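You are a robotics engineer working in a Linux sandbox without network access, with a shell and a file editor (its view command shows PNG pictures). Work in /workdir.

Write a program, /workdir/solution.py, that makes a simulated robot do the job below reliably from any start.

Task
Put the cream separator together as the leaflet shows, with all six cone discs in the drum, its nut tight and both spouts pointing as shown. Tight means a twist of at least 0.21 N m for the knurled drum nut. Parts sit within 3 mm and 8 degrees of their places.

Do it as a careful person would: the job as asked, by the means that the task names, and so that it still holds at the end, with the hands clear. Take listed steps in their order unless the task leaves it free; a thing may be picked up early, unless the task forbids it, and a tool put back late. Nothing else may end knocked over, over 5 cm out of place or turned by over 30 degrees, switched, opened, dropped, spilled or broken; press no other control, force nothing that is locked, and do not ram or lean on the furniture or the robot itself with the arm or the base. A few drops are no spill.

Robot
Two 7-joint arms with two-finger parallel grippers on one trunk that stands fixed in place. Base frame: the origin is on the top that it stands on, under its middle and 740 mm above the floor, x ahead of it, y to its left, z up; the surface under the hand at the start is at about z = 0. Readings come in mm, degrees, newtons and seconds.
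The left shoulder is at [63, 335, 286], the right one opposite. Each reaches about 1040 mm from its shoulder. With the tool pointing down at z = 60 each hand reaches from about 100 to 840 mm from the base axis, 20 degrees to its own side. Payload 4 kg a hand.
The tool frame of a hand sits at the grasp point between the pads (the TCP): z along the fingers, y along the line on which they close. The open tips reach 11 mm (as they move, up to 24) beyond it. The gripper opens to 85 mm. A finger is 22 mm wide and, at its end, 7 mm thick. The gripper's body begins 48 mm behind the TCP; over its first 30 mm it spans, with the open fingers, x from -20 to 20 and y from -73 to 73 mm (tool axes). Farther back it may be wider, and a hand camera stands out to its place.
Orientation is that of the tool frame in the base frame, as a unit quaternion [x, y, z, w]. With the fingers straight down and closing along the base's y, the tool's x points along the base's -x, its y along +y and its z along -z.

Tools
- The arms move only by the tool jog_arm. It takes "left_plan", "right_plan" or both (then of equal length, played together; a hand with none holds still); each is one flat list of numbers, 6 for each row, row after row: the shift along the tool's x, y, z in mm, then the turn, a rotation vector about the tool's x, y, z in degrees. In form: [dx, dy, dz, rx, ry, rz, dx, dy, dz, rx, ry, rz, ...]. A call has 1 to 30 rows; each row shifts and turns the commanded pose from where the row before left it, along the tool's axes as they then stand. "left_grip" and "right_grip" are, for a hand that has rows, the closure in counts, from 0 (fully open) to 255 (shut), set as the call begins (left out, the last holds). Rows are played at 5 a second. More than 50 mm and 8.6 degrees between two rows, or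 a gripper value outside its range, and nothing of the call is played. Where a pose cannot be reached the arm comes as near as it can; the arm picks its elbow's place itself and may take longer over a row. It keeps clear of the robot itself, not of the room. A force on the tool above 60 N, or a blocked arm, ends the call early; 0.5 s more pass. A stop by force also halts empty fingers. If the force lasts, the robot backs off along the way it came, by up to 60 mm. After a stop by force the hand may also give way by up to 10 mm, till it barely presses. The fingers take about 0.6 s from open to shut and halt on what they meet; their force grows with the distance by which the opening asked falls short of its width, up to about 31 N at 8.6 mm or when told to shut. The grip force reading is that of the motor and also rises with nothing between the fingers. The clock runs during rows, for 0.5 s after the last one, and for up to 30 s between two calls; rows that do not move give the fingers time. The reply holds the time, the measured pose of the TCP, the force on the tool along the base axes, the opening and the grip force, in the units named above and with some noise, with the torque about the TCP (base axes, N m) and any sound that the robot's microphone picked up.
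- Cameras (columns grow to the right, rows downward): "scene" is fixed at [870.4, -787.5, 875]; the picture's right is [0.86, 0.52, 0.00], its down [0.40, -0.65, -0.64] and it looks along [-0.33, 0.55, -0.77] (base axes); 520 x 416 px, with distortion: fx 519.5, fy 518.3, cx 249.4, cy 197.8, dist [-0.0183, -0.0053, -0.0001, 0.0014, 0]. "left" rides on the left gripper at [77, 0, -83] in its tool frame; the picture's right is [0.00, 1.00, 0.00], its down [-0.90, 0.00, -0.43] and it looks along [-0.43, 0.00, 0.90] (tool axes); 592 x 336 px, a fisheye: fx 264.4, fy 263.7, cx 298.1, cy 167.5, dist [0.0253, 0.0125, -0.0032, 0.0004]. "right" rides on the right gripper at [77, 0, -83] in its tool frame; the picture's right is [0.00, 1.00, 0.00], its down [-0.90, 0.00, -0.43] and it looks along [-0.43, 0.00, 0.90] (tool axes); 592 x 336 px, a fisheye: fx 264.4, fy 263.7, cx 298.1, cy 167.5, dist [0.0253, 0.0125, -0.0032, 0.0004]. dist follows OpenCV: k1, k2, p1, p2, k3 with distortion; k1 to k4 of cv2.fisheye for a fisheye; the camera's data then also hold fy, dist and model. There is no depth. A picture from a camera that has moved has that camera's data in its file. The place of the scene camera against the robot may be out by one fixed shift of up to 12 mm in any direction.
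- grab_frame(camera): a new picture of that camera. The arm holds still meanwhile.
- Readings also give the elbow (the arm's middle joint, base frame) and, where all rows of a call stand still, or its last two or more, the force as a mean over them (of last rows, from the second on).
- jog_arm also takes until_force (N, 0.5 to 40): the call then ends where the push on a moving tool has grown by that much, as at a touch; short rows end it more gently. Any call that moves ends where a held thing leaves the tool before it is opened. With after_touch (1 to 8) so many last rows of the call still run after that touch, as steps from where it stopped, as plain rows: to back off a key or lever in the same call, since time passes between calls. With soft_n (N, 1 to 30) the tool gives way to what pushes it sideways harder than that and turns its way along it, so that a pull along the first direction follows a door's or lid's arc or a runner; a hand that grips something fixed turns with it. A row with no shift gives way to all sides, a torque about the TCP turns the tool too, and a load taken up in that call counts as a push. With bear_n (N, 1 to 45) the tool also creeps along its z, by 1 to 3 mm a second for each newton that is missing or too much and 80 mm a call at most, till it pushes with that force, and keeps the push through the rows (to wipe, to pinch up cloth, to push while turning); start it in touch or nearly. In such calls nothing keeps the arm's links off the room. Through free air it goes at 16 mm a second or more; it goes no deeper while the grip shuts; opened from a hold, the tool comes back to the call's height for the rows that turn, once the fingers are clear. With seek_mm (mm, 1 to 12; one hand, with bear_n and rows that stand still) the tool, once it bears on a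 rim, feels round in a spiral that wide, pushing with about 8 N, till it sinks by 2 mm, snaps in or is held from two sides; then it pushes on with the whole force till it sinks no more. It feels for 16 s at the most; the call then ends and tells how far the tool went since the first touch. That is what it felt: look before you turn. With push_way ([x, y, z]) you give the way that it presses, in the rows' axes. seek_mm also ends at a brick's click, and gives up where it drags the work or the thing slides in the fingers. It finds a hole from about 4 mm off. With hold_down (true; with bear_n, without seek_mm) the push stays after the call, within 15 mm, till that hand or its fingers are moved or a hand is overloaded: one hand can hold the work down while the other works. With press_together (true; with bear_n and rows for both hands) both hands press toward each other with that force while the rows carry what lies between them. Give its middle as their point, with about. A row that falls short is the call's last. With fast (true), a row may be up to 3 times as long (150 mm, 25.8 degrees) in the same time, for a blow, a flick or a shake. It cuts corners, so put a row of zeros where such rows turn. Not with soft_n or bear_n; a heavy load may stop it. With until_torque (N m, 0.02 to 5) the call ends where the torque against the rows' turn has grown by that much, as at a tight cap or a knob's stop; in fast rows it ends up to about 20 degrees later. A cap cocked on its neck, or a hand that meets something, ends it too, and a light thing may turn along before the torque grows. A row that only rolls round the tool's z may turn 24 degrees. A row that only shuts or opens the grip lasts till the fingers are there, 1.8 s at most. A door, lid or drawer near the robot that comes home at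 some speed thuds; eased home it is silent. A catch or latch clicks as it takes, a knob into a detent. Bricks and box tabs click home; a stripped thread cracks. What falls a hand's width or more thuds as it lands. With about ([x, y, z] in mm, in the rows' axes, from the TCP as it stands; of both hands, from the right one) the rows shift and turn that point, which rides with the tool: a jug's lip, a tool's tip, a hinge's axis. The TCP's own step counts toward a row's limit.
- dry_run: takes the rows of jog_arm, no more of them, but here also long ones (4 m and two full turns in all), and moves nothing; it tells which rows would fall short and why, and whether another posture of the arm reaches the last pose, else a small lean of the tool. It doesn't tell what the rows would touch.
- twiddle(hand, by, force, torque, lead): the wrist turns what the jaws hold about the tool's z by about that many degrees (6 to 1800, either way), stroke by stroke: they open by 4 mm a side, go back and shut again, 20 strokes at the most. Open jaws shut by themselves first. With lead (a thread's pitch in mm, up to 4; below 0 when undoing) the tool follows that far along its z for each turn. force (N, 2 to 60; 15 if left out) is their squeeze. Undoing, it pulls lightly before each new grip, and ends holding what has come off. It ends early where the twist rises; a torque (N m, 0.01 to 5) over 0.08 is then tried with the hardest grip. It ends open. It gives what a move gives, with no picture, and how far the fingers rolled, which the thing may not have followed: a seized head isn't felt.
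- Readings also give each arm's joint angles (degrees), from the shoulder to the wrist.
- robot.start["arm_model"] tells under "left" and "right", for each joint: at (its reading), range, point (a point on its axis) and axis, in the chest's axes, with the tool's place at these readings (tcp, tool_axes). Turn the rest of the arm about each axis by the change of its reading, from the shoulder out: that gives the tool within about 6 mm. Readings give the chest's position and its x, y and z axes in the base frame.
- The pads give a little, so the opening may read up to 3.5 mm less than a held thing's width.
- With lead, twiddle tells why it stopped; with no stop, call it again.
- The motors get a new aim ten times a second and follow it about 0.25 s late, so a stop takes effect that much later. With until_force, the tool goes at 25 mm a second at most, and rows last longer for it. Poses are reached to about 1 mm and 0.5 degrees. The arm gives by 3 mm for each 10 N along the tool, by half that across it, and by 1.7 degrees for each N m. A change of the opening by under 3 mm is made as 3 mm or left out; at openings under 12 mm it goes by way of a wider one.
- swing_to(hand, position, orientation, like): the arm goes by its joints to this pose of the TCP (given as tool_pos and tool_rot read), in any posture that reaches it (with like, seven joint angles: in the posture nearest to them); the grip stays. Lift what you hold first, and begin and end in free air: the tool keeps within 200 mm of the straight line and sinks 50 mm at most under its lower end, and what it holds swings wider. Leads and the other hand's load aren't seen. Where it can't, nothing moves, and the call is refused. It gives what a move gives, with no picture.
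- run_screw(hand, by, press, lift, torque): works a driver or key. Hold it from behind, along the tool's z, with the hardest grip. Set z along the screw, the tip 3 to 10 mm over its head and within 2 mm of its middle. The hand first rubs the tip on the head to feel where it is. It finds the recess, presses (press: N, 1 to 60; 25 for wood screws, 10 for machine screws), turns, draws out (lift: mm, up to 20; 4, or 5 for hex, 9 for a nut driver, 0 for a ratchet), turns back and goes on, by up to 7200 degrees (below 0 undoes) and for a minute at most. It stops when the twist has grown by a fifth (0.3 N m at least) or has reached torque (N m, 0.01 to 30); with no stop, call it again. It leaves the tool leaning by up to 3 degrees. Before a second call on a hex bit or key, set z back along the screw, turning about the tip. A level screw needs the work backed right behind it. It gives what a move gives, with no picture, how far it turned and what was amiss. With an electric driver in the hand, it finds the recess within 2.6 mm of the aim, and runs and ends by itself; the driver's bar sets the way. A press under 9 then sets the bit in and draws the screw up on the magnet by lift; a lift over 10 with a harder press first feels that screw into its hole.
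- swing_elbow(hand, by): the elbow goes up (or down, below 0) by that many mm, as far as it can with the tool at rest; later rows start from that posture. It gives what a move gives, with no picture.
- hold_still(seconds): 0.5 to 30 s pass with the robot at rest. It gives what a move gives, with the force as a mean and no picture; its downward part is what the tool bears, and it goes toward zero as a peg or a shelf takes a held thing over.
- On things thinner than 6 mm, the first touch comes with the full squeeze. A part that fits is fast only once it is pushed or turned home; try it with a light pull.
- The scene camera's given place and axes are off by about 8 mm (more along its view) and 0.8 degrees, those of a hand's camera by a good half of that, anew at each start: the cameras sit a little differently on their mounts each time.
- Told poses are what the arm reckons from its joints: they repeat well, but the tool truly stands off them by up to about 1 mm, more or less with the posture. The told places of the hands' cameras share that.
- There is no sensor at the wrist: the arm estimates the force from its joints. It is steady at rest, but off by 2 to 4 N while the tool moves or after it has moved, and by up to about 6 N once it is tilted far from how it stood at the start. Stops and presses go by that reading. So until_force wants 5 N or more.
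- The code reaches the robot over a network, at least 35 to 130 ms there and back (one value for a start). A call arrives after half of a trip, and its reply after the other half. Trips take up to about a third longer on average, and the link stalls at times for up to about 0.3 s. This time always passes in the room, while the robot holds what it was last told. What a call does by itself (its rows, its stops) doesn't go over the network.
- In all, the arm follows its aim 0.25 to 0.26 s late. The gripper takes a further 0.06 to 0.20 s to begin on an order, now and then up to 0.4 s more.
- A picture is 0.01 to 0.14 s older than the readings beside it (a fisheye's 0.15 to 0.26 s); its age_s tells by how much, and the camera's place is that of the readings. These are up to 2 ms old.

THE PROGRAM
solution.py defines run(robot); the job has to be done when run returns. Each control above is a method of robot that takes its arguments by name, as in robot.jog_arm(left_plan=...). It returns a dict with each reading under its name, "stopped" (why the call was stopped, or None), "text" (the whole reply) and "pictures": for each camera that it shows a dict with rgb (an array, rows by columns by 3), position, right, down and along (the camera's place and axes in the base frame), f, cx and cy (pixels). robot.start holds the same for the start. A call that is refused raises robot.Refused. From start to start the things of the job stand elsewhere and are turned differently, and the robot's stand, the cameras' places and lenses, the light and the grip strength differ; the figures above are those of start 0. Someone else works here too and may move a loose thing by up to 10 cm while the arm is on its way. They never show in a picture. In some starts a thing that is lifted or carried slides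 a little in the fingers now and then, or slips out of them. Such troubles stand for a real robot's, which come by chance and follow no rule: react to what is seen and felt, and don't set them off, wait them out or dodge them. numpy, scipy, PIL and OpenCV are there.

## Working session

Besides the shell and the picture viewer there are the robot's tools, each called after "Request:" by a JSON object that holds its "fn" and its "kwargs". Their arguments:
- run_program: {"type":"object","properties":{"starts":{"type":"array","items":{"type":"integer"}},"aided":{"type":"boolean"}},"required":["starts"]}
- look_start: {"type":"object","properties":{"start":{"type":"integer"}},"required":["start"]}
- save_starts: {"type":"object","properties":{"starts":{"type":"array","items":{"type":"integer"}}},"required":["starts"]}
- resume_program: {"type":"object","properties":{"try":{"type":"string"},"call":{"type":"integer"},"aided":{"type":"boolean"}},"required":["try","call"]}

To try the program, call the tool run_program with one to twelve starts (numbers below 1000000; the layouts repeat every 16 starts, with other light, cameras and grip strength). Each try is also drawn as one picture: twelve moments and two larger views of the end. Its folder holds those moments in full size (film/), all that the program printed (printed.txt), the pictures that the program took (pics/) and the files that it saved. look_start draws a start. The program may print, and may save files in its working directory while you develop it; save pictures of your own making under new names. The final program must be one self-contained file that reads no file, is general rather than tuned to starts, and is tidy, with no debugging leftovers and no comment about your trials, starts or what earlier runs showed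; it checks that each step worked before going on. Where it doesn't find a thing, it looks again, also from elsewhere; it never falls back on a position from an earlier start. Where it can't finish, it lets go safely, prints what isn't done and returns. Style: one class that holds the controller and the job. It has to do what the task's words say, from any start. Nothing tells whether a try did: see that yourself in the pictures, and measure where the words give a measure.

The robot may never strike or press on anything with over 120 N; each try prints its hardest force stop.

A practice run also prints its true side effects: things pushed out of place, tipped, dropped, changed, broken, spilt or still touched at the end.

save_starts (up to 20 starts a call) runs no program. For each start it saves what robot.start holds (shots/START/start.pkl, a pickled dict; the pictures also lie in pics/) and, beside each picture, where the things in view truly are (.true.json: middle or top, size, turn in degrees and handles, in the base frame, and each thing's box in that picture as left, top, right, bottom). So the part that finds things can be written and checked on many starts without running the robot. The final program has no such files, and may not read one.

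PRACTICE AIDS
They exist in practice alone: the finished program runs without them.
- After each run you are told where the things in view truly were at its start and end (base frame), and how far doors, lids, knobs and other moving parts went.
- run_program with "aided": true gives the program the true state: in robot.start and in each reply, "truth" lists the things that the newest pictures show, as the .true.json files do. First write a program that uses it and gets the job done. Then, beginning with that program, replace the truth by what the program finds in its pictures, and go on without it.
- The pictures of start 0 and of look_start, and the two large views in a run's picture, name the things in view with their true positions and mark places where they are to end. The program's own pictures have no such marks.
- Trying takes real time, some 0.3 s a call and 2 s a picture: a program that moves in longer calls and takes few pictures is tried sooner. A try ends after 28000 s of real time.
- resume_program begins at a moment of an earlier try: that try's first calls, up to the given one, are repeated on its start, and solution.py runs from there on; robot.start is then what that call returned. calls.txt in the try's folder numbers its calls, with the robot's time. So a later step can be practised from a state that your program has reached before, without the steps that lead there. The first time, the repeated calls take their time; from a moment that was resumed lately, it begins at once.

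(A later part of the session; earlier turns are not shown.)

```bash
cd /workdir/dev; ls; cat build.sh; wc -l p*.py
```

```text
base.py
build.sh
cam.py
drops.py
e1.py
e10.py
e11.py
e12.py
e13.py
e14.py
e15.py
e16.py
e17.py
e18.py
e19.py
e2.py
e20.py
e21.py
e22.py
e23.py
e24.py
e25.py
e3.py
e4.py
e5.py
e6.py
e7.py
e8.py
e9.py
ed.py
fitgeo.py
g_crank.py
g_drum.py
g_left.py
g_plinth.py
g_rest.py
g_stand.py
hunts.pkl
hunts.py
hunts2.pkl
lab.py
lg.sh
lh.sh
mock.py
mock2.py
mont.py
mount4_l.npy
mount4_r.npy
mounts.pkl
offcal.py
old
ov.py
p1_geom.py
p2_shapes.py
p3_vision.py
p3b_search.py
p3c_fallen.py
p4_arm.py
p5_job.py
pc.py
prof.py
pt.py
pv.py
r_all.py
r_res.py
r_res2.py
r_res3.py
r_res4.py
res.sh
same.py
same.sh
sv.py
t1.py
t10.py
t11.py
t12.py
t13.py
t14.py
t15.py
t16.py
t17.py
t2.py
t20.py
t21.py
t22.py
t23.py
t24.py
t25.py
t26.py
t27.py
t28.py
t29.py
t3.py
t30.py
t31.py
t32.py
t33.py
t34.py
t35.py
t36.py
t37.py
t38.py
t39.py
t4.py
t40.py
t41.py
t5.py
t50.py
t51.py
t52.py
t53.py
t54.py
t55.py
t56.py
t6.py
t60.py
t61.py
t62.py
t63.py
t64.py
t65.py
t66.py
t67.py
t68.py
t69.py
t7.py
t70.py
t71.py
t72.py
t73.py
t74.py
t75.py
t76.py
t77.py
t78.py
t8.py
t9.py
tb.py
tidy1.py
tidy2.py
world0.pkl
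world1.pkl
world11.pkl
world12.pkl
world15.pkl
world2.pkl
world3.pkl
world4.pkl
world5.pkl
world6.pkl
world7.pkl
world9.pkl
wv.py
x_base.py
x_debug.py
#!/bin/bash
cd /workdir/dev; cat p1_geom.py p2_shapes.py p3_vision.py p3b_search.py p3c_fallen.py p4_arm.py p5_job.py "$@" > ../solution.py; python3 -c "import ast;ast.parse(open('../solution.py').read())"
   237 p1_geom.py
    79 p2_shapes.py
   178 p3_vision.py
   335 p3b_search.py
   106 p3c_fallen.py
   167 p4_arm.py
  1401 p5_job.py
     8 pc.py
    35 prof.py
    15 pt.py
    33 pv.py
  2594 total
```

```bash
cd /workdir/dev; cat p5_job.py
```

```text
# ---------------------------------------------------------------------------------- the job

def grip_of(width, tips, leans=(0,), wall=0, slant=0, spacing=15, to_seat=True, awkward=0, swivel=3,
            press=0, at=0):
    """A way to grip a part: the width between the fingers, and the height of their tips on it.

    leans: by how much the hand may lean. wall, slant: the radius and slope of a pinched wall.
    spacing: the angle between grasps. to_seat: whether the fingers have room at the seat.
    swivel: by how much a picture may find the part turned between the pads.
    press: by how much the tips may press on the top that the part lies on.
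    at: how far along the part's x the gripped piece stands.
    """
    return SimpleNamespace(**locals())


def rescue_grip(width, height, **more):
    """A grip from any side on a fallen part, at this height on it."""
    return grip_of(width, height, **{'leans': range(-170, 181, 10), 'to_seat': False, **more})


def step_of(kind, height, entry, *grips, yaw=None, drop=0, proud=0, leeway=2.5):
    """One step of the leaflet, in which a part goes on from above.

    height: that of its seat on the stand. entry: how far above that it meets what guides it.
    yaw: its turn against the stand, if that matters. drop: how far above its seat it is let go.
    proud: how far above its seat it stays till it is screwed down.
    leeway: how far from its seat it may seem to be afterwards.
    """
    return SimpleNamespace(
        kind=kind, seat=shift(0, 0, height) @ turn(Z * (yaw or 0)), way=-Z, entry=entry,
        grips=grips, round=yaw is None, drop=drop, proud=proud, leeway=leeway)


LEANS = (0, 8, -8, 16, -16, 24, -24)
LEAFLET = [
    changed(step_of('crank', 0, 32, grip_of(7.9, 21, (28, 22, 34)), yaw=0),
            seat=shift(50, 0, 74.4) @ turn(Y * 90), way=-X),
    step_of('drum bottom', 111.7, 12, grip_of(16, 57, LEANS)),
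    step_of('sealing ring', 127.7, 68, grip_of(56, -8, spacing=30), grip_of(56, -4, awkward=8),
            grip_of(56, -0.5, awkward=16, press=2.5), drop=9.5, leeway=1.9),
    *(step_of('cone disc', 132 + 4.55 * k, 63 - 4.55 * k, grip_of(48, -3),
              grip_of(48, -1, awkward=16, press=3), drop=max(5 - 4 * k, 1.5), leeway=4)
      for k in range(6)),
    step_of('drum hood', 131.7, 63, grip_of(58.2, 10, LEANS[:5])),
    step_of('drum nut', 181, 14, grip_of(28.2, 2, (0, 11, -11, 22, -22, 33, -33), spacing=5),
            proud=8.1),
    step_of('skim milk spout', 99.6, 95, grip_of(79.4, 62.5),
            grip_of(8.9, 54, LEANS, wall=39.2, to_seat=False), yaw=230),
    step_of('cream spout', 161.6, 33, grip_of(8.9, 29, LEANS[:5], wall=39.2),
            grip_of(79.4, 36.5, awkward=8), yaw=310),
    step_of('float chamber', 197.6, 6, grip_of(8.9, 24, LEANS, wall=39.2),
            grip_of(79.4, 36.5, awkward=8)),
    step_of('float', 209.3, 31, grip_of(11.4, 15, LEANS)),
    step_of('milk tank', 233.6, 6, grip_of(5.5, 60, LEANS[:5], wall=69.4, slant=6.3)),
    step_of('tap', 245.3, 18, grip_of(21.6, 77, LEANS, swivel=0.1), leeway=2),
]
BY_THE_SHAFT = grip_of(8.6, 66, at=68)
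BY_THE_SKIRT = rescue_grip(5, 3.5, wall=41.6)
BY_THE_LIP = rescue_grip(8.9, 35, wall=39.2)
BY_BOTH_ENDS = rescue_grip(41.6, 20.8, wall=31, slant=90)
RESCUE_GRIPS = {
    'crank': [rescue_grip(21.4, 54, at=54)],
    'drum bottom': [rescue_grip(58, 12), rescue_grip(16, 44)],
    'cone disc': [rescue_grip(48, 0.9)],
    'drum hood': [rescue_grip(58.2, 14)],
    'drum nut': [rescue_grip(28.2, 8, leans=range(-50, 51, 5), to_seat=True),
                 rescue_grip(28.2, 6, leans=range(-90, 91, 10))],
    'skim milk spout': [rescue_grip(67.6, 33.8, wall=31, slant=90), rescue_grip(8.9, 61, wall=39.2),
                        rescue_grip(5, 7, wall=41.6)],
    'cream spout': [BY_BOTH_ENDS, BY_THE_LIP, BY_THE_SKIRT],
    'float chamber': [BY_BOTH_ENDS, BY_THE_LIP, BY_THE_SKIRT],
    'float': [rescue_grip(44, 6.5), rescue_grip(11.4, 21)],
    'milk tank': [rescue_grip(5.5, 75, wall=71.1, slant=6.3), BY_THE_SKIRT],
    'tap': [rescue_grip(21.6, 84, leans=range(-55, 56, 5), to_seat=True),
            *(rescue_grip(9.4, height) for height in (52, 36, 26, 16)), rescue_grip(21.6, 84)],
}
LOOSE_PARTS = ('skim milk spout', 'cream spout', 'milk tank', 'float chamber', 'crank', 'float',
               'drum hood', 'drum bottom', 'drum nut')
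STACKED = ('skim milk spout', 'cream spout', 'float chamber', 'milk tank')
TOURS = [[*(('left', 610, y, 0) for y in (80, 250, 420)),
          *(('right', 610, y, 0) for y in (-600, -430, -260, -90))],
         [('right', 500, -200, -90), ('right', 500, -330, 90), ('right', 500, -520, 90),
          ('left', 500, 150, 90), ('left', 500, 330, -90)]]
NO_WAY = -100  # the merit of a grip with which a part cannot be put on
DRUM_RADIUS = 29
NUT_PITCH, NUT_STROKE, NUT_TORQUE = 1.5, 260, 0.3
DRAG = 60  # how far a part is drawn out of a corner
OVER_THE_STAND = 120  # how far above its seat the crank clears the whole stand
TAP_ROCKS = 4  # seconds for which the tap may rock in its socket
STEEPEST = 50  # the hand's greatest lean over the table
MEETING = np.array([420, 0, 450])  # where one hand passes a part to the other
SECOND_AIMS = np.array([(0, 0), (0, 0), (1.3, 0), (-1.3, 0), (0, 1.1), (0, -1.1), (2.7, 0),
                        (-2.7, 0), (1.8, 1.5), (-1.8, -1.5), (1.8, -1.5), (-1.8, 1.5), (4.1, 0),
                        (-4.1, 0)])


def crank_grasp(lean):
    """The tool's pose in the crank's frame for a pinch of its arm, close to the hub."""
    lying = shift(0, 0, 20.9) @ turn(Z * 180) @ turn(X * 90)
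    corner = shift(-23.5, 0, -5) @ pointing_down(0) @ turn(-Y * lean)
    return lying @ corner @ shift(-11, 0, -tip_reach(7.9))


def shaft_grasp(hand, stand):
    """The tool's pose in the stand's frame for a pinch of its shaft."""
    grip, yaw = BY_THE_SHAFT, wrap(outward(hand, stand[:3, 3]) - bearing(stand[:3, 0]))
    tool = shift(grip.at, 0, grip.tips + tip_reach(grip.width))
    return tool @ pointing_down(180 * (abs(yaw) > 90))


def sides_of(grip):
    return (-1, 1) if grip.wall else (0,)


def pinch_of(grip, side, height):
    """The pose, in a part's frame, of fingertips that point down on it at this height."""
    return shift(0, side * grip.wall, height) @ turn(-X * side * grip.slant) @ pointing_down(0)


def grasps(step):
    """The ways to hold a part that stands: each a grip, the tool's pose and the direction from
    which the hand comes, both in the part's frame, and how awkward it is."""
    for grip in step.grips:
        behind = shift(0, 0, -tip_reach(grip.width))
        for lean in grip.leans:
            if step.kind == 'crank':
                yield grip, crank_grasp(lean), Y, abs(lean - grip.leans[0])
                continue
            aside = np.sign(lean) * min(abs(lean) / 3, 4)
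            tips = grip.tips + (11 - abs(aside)) * np.sin(np.radians(abs(lean)))
            for side, spin in itertools.product(sides_of(grip), range(-165, 195, grip.spacing)):
                pipe_hidden, pipe_in_the_way = abs(spin) > 105, side and abs(spin + 90 * side) < 40
                if step.round or not (pipe_hidden or pipe_in_the_way):
                    pinch = turn(Z * spin) @ pinch_of(grip, side, tips) @ turn(Y * lean)
                    yield grip, pinch @ shift(aside, 0, 0) @ behind, Z, abs(lean) + grip.awkward


def rescue_grasps(kind, pose):
    """The ways to take a fallen part from above, just to get it off the table."""
    skin = skin_of(SHAPES[kind])[::3]
    for rank, grip in enumerate(RESCUE_GRIPS.get(kind, ())):
        spins = [shift(grip.at, 0, 0) @ turn(Z * spin) for spin in range(0, 360, 15)]
        for side, lean in itertools.product(sides_of(grip), grip.leans):
            pinch = pinch_of(grip, side, grip.tips) @ turn(Y * lean)
            for spin, aside, depth in itertools.product(spins, (-5, 0, 5), (3, 7)):
                grasp = spin @ pinch @ shift(aside, 0, depth - tip_reach(grip.width))
                _, closing, along = (pose @ grasp)[2, :3]
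                if along < -0.64 and abs(closing) < 0.3:
                    points = apply(inverse(grasp), skin)
                    if not any(fouls(opened(grip, play), points) for play in (3, 9, 18)):
                        askew = lean_of(pose @ grasp) / 3 + 10 * abs(closing) + abs(aside)
                        yield grip, grasp, -grasp[:3, 2], 30 + 6 * rank + askew - depth


def stood_back(hand, tool):
    """A tool pose, drawn back from a meeting of the hands and toward the hand's own side."""
    return shift(0, SIDE[hand] * 80, 0) @ tool @ shift(0, 0, -80)


def meeting_poses(kind, tools):
    """Poses of a part at which both hands, at these tool poses on it, come from their own sides."""
    across = tools['right'][:3, 2] - tools['left'][:3, 2]
    centred = turn(swing(unit(across), Y)) @ shift(-(tools['right'] + tools['left'])[:3, 3] / 2)
    weight_at = middle_of(kind, np.eye(4))
    for roll, pitch in itertools.product((0, 20, -20), range(0, 360, 15)):
        pose = shift(MEETING) @ turn(X * roll) @ turn(Y * pitch) @ centred
        hands = [(hand, pose @ tool) for hand, tool in tools.items()]
        if all(tool[2, 2] < 0.1 for _, tool in hands):
            ease = min(min(slack(hand, tool), slack(hand, stood_back(hand, tool)),
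                           (115 - twist(hand, tool)) / 2, 20) for hand, tool in hands)
            lever = sum(abs(np.cross(apply(pose, weight_at) - tool[:3, 3], Z) @ tool[:3, 1])
                        for _, tool in hands)
            if ease > 0:
                yield pose, ease - lever / 8 - abs(roll) / 10


def ways_to_leave(load):
    """Attitudes in which a held part can be left on the table, and whether it is meant to lie so.

    Where the hand can't lean far enough for that, the part is left to topple.
    """
    if load.kind == 'tap':
        lying = [turn(X * 85) @ turn(Z * spin) for spin in range(0, 360, 10)]
        yield resting('tap', min(lying, key=lambda pose: lean_of(pose @ inverse(load.held)))), False
    meant = turn(X * 90 * (load.kind == 'crank'))
    lean = swing(-Z, (meant @ inverse(load.held))[:3, 2])
    for limit in (45, 0):
        excess = max(norm(lean) - limit, 0)
        yield resting(load.kind, turn(-unit(lean) * excess) @ meant), not excess


def misfit(step, pose):
    """How far a part, in the stand's frame, is from its seat in mm; 1.6 degrees count as one."""
    skin, off = skin_of(SHAPES[step.kind]), inverse(step.seat) @ pose
    middle = (skin.min(0) + skin.max(0)) / 2
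    angle = tilt_of(off) if step.round else norm(rotation_vector(off))
    return max(norm(apply(off, middle) - middle), angle / 1.6)


class Assembler:
    """Drives both arms and puts the separator together."""

    def __init__(self, robot):
        self.robot, self.state = robot, robot.start
        self.mount = dict.fromkeys(HANDS, MOUNT)
        self.offset = dict.fromkeys(HANDS, np.zeros(3))
        self.hand = 'left'
        self.stand = None
        self.axis = np.zeros(3)
        self.things = []
        self.fitted = []
        self.load = None
        self.released = None
        self.lost = None
        self.tried = []

    # ------------------------------------------------------------------ what is known

    def tool(self, hand=None):
        hand = hand or self.hand
        pose = shift(self.state[f'{hand}_tool_pos'] + self.offset[hand])
        pose[:3, :3] = Rotation.from_quat(self.state[f'{hand}_tool_rot']).as_matrix()
        return pose

    def opening(self):
        return self.state[f'{self.hand}_opening']

    def sag(self):
        """How far the elbow is below its highest place."""
        return elbow_for(self.hand, self.tool())[0][2] - self.state[f'{self.hand}_elbow'][2]

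    def holds(self, grip):
        return max(grip.width - 5, 1.2) < self.opening() < grip.width + (4.5 if grip.wall else 2.5)

    def carries(self):
        return self.holds(self.load.grip) and not self.load.gone

    def known(self, kind):
        return next((thing for thing in self.things if thing.kind == kind), None)

    def remember(self, kind, pose):
        self.things.append(SimpleNamespace(kind=kind, pose=pose, fallen=False))

    def forget(self, thing):
        self.things = [other for other in self.things if other is not thing]

    def lose(self, pose, release=None):
        """Notes about where the current part was lost, and how it would be held on its seat."""
        self.lost, self.released = SimpleNamespace(place=pose[:3, 3], release=release), None

    def machine(self):
        """The stand and the parts that are on it, as bodies."""
        if self.stand is None:
            return []
        return [(SHAPES['stand'], self.stand),
                *((SHAPES[part.kind], self.stand @ part.seat) for part in self.fitted)]

    def bodies(self, but=None, without=()):
        return self.machine() + [(SHAPES[thing.kind], thing.pose) for thing in self.things
                                 if thing is not but and thing.kind not in without]

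    def drift(self):
        """How far the machine seems to be from where the bare stand was last seen.

        Seen from above it is mostly the top of a stack, and each joint in that has play.
        """
        return (self.stand[:3, 3] - self.axis) * (1, 1, 0)

    def current_step(self):
        return LEAFLET[min(len(self.fitted), len(LEAFLET) - 1)]

    def obstacles(self, margin):
        """The height map to keep above; a part that was let go or lost may be on its seat."""
        step, bodies = self.current_step(), self.bodies()
        if self.released or self.lost:
            bodies.append((SHAPES[step.kind], raised(self.stand @ step.seat, step.proud + 6)))
        return height_map(bodies, margin)

    def tops(self):
        """The flat bodies that a part can stand on."""
        boards = [(SHAPES[thing.kind], thing.pose) for thing in self.things if thing.kind in BOARDS]
        return boards + [(shape[:1], pose) for shape, pose in self.machine()[:1]]

    def ground(self):
        return cv2.morphologyEx(height_map(self.tops(), 0), cv2.MORPH_CLOSE, np.ones((3, 3)))

    def heap(self):
        """The height map of all that a fallen part can lie on."""
        return height_map(self.bodies(without=['leaflet']), 0)

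    # ------------------------------------------------------------------ moving

    def play(self, rows, opening=None, **options):
        """Plays the rows; tells whether they ran to their end."""
        if opening is not None:
            counts = round((WIDEST - opening) / MM_PER_COUNT)
            options[f'{self.hand}_grip'] = int(np.clip(counts, 0, 255))
        for first in range(0, len(rows), 30):
            options[f'{self.hand}_plan'] = np.ravel(rows[first:first + 30]).tolist()
            self.state = self.robot.jog_arm(**options)
            if self.load and 'left the tool' in (self.state['stopped'] or ''):
                self.load.gone = True
            if self.state['stopped'] or any(words in self.state['text'] for words in FELL_SHORT):
< truncated lines 306-1086 >
...and']))

        def has_room(offset, heights, ease):
            return any(all(slack(hand, shift(offset) @ tool) > ease
                           and headroom(heights, shift(offset) @ tool, body) > 2 for tool in tools)
                       for hand in ([self.hand] if self.load else HANDS))

        def is_free(offset):
            return all(headroom(table, shift(way), foot) > -1
                       for way in np.linspace(4 * unit(offset), offset, 12))

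        near, far = (height_map(around, margin) for margin in (3, 12))
        offsets = sorted(grid((120, 8), (120, 8), (0, 1)), key=norm)
        for heights, ease in [] if has_room(0 * Z, near, 0) else [(far, 6), (near, 0)]:
            for offset in offsets:
                if has_room(offset, heights, ease) and is_free(offset):
                    return offset
        return 0 * Z

    def slide_stand(self, offset):
        """Slides the bare stand, holding it by its shaft: pushed any higher it would tip."""
        grip = BY_THE_SHAFT
        plan = SimpleNamespace(grip=grip, grasp=shaft_grasp(self.hand, self.stand),
                               wide=opened(grip, 18), back=shift(0, 0, -70))
        self.use(self.hand)
        self.travel(self.stand @ plan.grasp @ plan.back, plan.wide)
        self.sight_machine(self.look(), [])
        held = self.close_on(SimpleNamespace(kind='stand', pose=self.stand), plan).held
        self.move(shift(offset) @ self.tool(), step=5, until_force=25)
        self.stand = shift((self.tool() @ held - self.stand)[:3, 3] * (1, 1, 0)) @ self.stand
        self.set_fingers(plan.wide)
        self.move(self.tool() @ plan.back, step=20, rest=1)
        self.sight_machine(self.look(), [])

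    def make_room(self, step):
        """Has the idle hand slide the stand, if that is too close to other things for the crank."""
        offset = self.shift_for_room(step)
        if offset.any():
            self.park()
            with self.other_hand():
                self.slide_stand(offset)
                self.park()
            raise RuntimeError('the stand needed more room')

    def check_grip(self, step):
        """Gives the wrist's yaw for putting the load on; a grip that allows none is given up."""
        heights = height_map(self.bodies()[len(self.machine()):], 4)
        merit, yaw = self.yaw_at_stand(self.hand, step, self.load.grip, self.load.held, heights)
        if merit == NO_WAY:
            self.regrip(step)
            raise RuntimeError(f'the {step.kind} needed another grip')
        return yaw

    def lower_crank(self, goal):
        """Brings the crank down beside the stand by touch, as the hand hides what is below."""
        if self.is_parked():
            self.travel(upright(goal))
        if np.abs(goal - self.tool()).max() > 15:
            self.travel(raised(goal, OVER_THE_STAND))
        if self.push(goal, -Z, 10) > 4:
            self.move(raised(goal, OVER_THE_STAND), step=20)
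            self.find_machine()
            raise RuntimeError('the crank met something on its way down')

    def line_up(self, step, aside):
        """Brings the load just before its guide; gives the tool's pose with the load seated.

        aside: an offset across the way in, along the camera's view and square to it.
        """
        yaw = self.check_grip(step)

        def ready(before=step.entry + 7):
            tool = self.seat_for(step, self.load.held, yaw, before)
            square = unit(np.cross(self.way_in(step), (tool @ MOUNT)[:3, 2]))
            return shift(aside[0] * np.cross(square, self.way_in(step)) + aside[1] * square) @ tool

        if step.kind == 'crank':
            # The force reading jumps where the arm turns back, so each push gets a run-up.
            self.lower_crank(raised(ready(step.entry + 15), 5))
        elif np.abs(ready() - self.tool()).max() > 6:
            self.travel(ready(step.entry + 15))
        for _ in range(4):
            before = ready()
            self.sight_both(step)
            if step.kind == 'crank':
                self.check_grip(step)
            self.settle(ready())
            if gap([KNUCKLE], before, ready()) < 2.5:
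                break
        return ready(0)

    def put_on(self, step):
        """Lines the load up and slides it home, again if it catches; then lets go of it."""
        way = self.way_in(step)
        for aside in SECOND_AIMS * (2 if step.kind == 'tap' else 1):
            seated = self.line_up(step, aside)
            goal = shift(-way * (step.drop or -1.5)) @ seated
            short = self.push(goal, way, 5 if step.kind == 'crank' else 7)
            if not self.carries():
                raise RuntimeError(f'the {step.kind} left the fingers')
            if step.kind == 'crank' and 4 < short < 12:
                short = self.push(shift(way * short) @ self.tool(), way, 5)
            if step.kind == 'drum bottom' and 7 < short < 14:
                short = self.find_socket(goal)
            if short < step.proud + 5:
                if step.kind in STACKED:
                    to_axis = -unit(self.drift()) * min(norm(self.drift()), 2)
                    self.settle(shift(to_axis + (short + 0.5) * Z) @ goal)
                self.released = SimpleNamespace(load=self.load, hand=self.hand, tool=self.tool())
                self.let_go()
                self.move(self.drawn_back(step, self.tool()), step=25, rest=1)
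                return
            self.move(shift(-way * (step.entry + 7)) @ seated, step=10, rest=1)
        raise RuntimeError(f'the {step.kind} does not go home')

    def drawn_back(self, step, tool):
        """The tool's pose with the open fingers clear of a part that they have put on."""
        return tool @ shift(0, 0, -45) if step.kind == 'crank' else raised(tool, 45)

    def find_socket(self, goal):
        """Turns the drum bottom on the spindle till its square socket drops over it."""
        axis, start = self.stand[:3, 3], self.tool()
        sense = max((1, -1), key=lambda s: slack(self.hand, turn(Z * s * 90, axis) @ start))
        for _ in range(10):
            tool = self.tool()
            self.bear_down(5, rows_along([turn(Z * sense * 2 * k, axis) @ tool for k in range(6)]))
            if (self.tool() - goal)[2, 3] < 8:
                break
        return self.push(raised(self.tool(), (goal - self.tool())[2, 3]), -Z, 7)

    def tighten(self, step):
        """Takes the nut squarely, runs it down in long strokes and tightens it to the torque."""
        grip, square, *_ = next(grasps(step))
        wide, advance = grip.width + 12, NUT_PITCH * NUT_STROKE / 360

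        def hold(hand, height, turned=NUT_STROKE / 2):
            yaw = outward(hand, self.stand[:3, 3]) + turned
            return self.seat_for(step, inverse(square), yaw, height + 2)

        self.use(self.handiest({hand: hold(hand, 45) for hand in HANDS}))
        self.travel(hold(self.hand, 45), wide)
        proud = min((self.sight_seated(step, step.proud) - step.seat)[2, 3], step.proud)
        self.move(hold(self.hand, 45), hold(self.hand, proud), step=15, rest=1, opening=wide)
        for height in np.arange(proud, 0.3, -advance):
            self.settle(hold(self.hand, height))
            self.set_fingers(0)
            turning = self.bear_down(4, rolls(NUT_STROKE), until_torque=0.5)
            self.set_fingers(wide)
            if not turning:
                break
            self.play(rolls(-NUT_STROKE))
        stops = 0
        for _ in range(5):
            self.settle(hold(self.hand, 0, 40))
            self.state = self.robot.twiddle(hand=self.hand, by=360, lead=NUT_PITCH,
                                            torque=NUT_TORQUE)
            stops += 'rose to the torque' in (self.state['stopped'] or '')
            if stops == 2:
                self.move(raised(self.tool(), 45), rest=1)
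                return
        raise RuntimeError('the drum nut does not come tight')

    def stand_upright(self, step, pose):
        """Rights the tap, which has play in its socket: the fingers close along its lean."""
        grip, square, *_ = next(grasps(step))
        proud, wide = max((pose - self.stand @ step.seat)[2, 3], 0), grip.width + 34

        def hold(hand, height):
            middle = outward(hand, self.stand[:3, 3])
            turned = wrap(2 * (bearing(pose[:3, 2]) + 90 - middle)) / 2
            return self.seat_for(step, inverse(square), middle + turned, height)

        self.use(self.handiest({hand: hold(hand, 45) for hand in HANDS}))
        self.travel(hold(self.hand, proud + 45), wide)
        self.push(hold(self.hand, proud), -Z, 7)
        self.settle(hold(self.hand, proud))
        if proud > 3:
            self.set_fingers(0)
            self.push(hold(self.hand, -1), -Z, 7)
        self.play([np.zeros(6)] * 8, grip.width + 2.5)
        self.set_fingers(wide)
        self.move(hold(self.hand, 45), step=25, rest=1)

    def centre_ring(self, step, pose):
        """Pushes the ring flush with the drum bottom's rim, with the side of the shut fingers.

        They rise as they push, which lifts a ring that hangs over the rim.
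        """
        seat = (self.stand @ step.seat)[:3, 3]
        off = (pose[:3, 3] - seat) * (1, 1, 0)
        clear = norm(off) + 6

        def beside(hand, distance, height):
            middle = outward(hand, seat)
            yaw = middle + wrap(2 * (bearing(off) - middle)) / 2
            tips = seat + (DRUM_RADIUS + 11 + distance) * unit(off) + height * Z
            return shift(tips + tip_reach(0) * Z) @ pointing_down(yaw)

        self.use(self.handiest({hand: beside(hand, clear, -5) for hand in HANDS}))
        self.travel(beside(self.hand, clear, 40), 0)
        self.push(beside(self.hand, clear, -17), -Z, 7)
        self.push(beside(self.hand, -2, -3), -unit(off), 7)
        self.move(beside(self.hand, clear, -3), beside(self.hand, clear, 40), step=20)
        self.park()

    def correct(self, step, pose):
        """Presses down a disc, which was dropped into place, or takes any other part off again."""
        load, tool, way = self.released.load, self.released.tool, self.way_in(step)
        point, opening = Z * load.grip.tips, opened(load.grip)
        tool = shift(apply(pose, point) - apply(tool @ load.held, point)) @ tool
        self.use(self.released.hand)
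        if gap([KNUCKLE], self.tool(), self.drawn_back(step, tool)) > 30:
            self.travel(self.drawn_back(step, tool))
        narrow = load.grip.width - 8
        self.move(self.drawn_back(step, tool), opening=narrow if step.drop else opening)
        self.push(tool, tool[:3, 2], 7)
        if not step.drop:
            self.set_fingers(0)
        if step.drop or not self.holds(load.grip):
            self.set_fingers(opening)
            self.move(self.drawn_back(step, self.tool()), step=25, rest=1)
            return
        load.held, load.gone, load.unseen = inverse(self.tool()) @ pose, False, 0
        self.load, self.released = load, None
        self.move(shift(-way * (step.entry + 7)) @ self.tool(), step=10, rest=1)

    # ------------------------------------------------------------------ the steps

    def fit(self, step):
        """Does one step of the leaflet, or what is left of it, and checks it."""
        if self.lost:
            self.retrieve(step)
        if not self.released:
            if step.kind == 'crank':
                self.make_room(step)
            if not self.load:
                self.pick(step)
            self.put_on(step)
        if step.proud:
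            self.tighten(step)
        if step.kind == 'tap':
            self.state = self.robot.hold_still(seconds=TAP_ROCKS)
        pose = self.sight_seated(step)
        off = misfit(step, inverse(self.stand) @ pose)
        if off > step.leeway + self.released.load.leniency:
            self.released.load.leniency += 0.1 if step.kind in ('sealing ring', 'tap') else 0.3
            if step.kind == 'tap':
                self.stand_upright(step, pose)
            elif step.kind == 'sealing ring':
                self.centre_ring(step, pose)
            elif not step.proud:
                self.correct(step, pose)
            raise RuntimeError(f'the {step.kind} was not quite in its place')
        if off > step.leeway:
            print(f'The {step.kind} seems to sit {off:.1f} mm off its place.')
        self.released, self.tried = None, []
        turned = bearing((inverse(self.stand @ step.seat) @ pose)[:3, 0])
        self.fitted.append(SimpleNamespace(kind=step.kind, seat=step.seat @ turn(Z * turned)))

    def recover(self, attempt):
        """After a mishap: opens fingers that lost their load, or doubts how a part lies."""
        step, load, tool = self.current_step(), self.load, self.tool()
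        thing = None if load or self.released or self.lost else self.known(step.kind)
        self.clear_other_hand()
        if load and not self.carries():
            seated = self.seat_for(step, load.held, bearing(tool[:3, 0]))
            release = SimpleNamespace(load=load, hand=self.hand, tool=seated)
            can_seat = load.grip.to_seat and slack(self.hand, seated) > 0
            self.lose(tool @ load.held, release if can_seat else None)
            self.let_go()
            self.move(within_reach(self.hand, self.drawn_back(step, tool), 12), step=25, rest=1)
        elif load and load.unseen > 2:
            self.set_down(step)
        elif thing and self.tried and attempt % (2 if thing.fallen else 4) == 0:
            self.mislay(thing)
        self.use(self.hand)

    def persist(self, action, tries):
        """Does something, and begins it anew after each mishap."""
        for attempt in range(tries):
            try:
                if attempt:
                    self.recover(attempt)
                return action()
            except (RuntimeError, ValueError, self.robot.Refused) as trouble:
                print(f'Trying again: {trouble}.')
        raise LookupError('this step failed too often')

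    def withdraw(self):
        """Puts down what is still held, and takes both hands away from the machine."""
        self.clear_other_hand()
        if self.load:
            self.set_down(self.current_step(), for_good=True)
        self.park()

    def assemble(self):
        for step in LEAFLET[len(self.fitted):]:
            tries = 20 if step.kind == 'sealing ring' else 14
            self.persist(functools.partial(self.fit, step), tries)

    def run(self):
        try:
            self.persist(self.survey, 4)
            self.assemble()
        except LookupError as trouble:
            print(f'Giving up: {trouble}.')
        try:
            self.persist(self.withdraw, 3)
        except LookupError as trouble:
            print(f'The hands are not clear: {trouble}.')
        undone = [step.kind for step in LEAFLET[len(self.fitted):]]
        print(f'Not fitted: {", ".join(undone)}.' if undone else 'The separator is put together.')


def run(robot):
    Assembler(robot).run()
```

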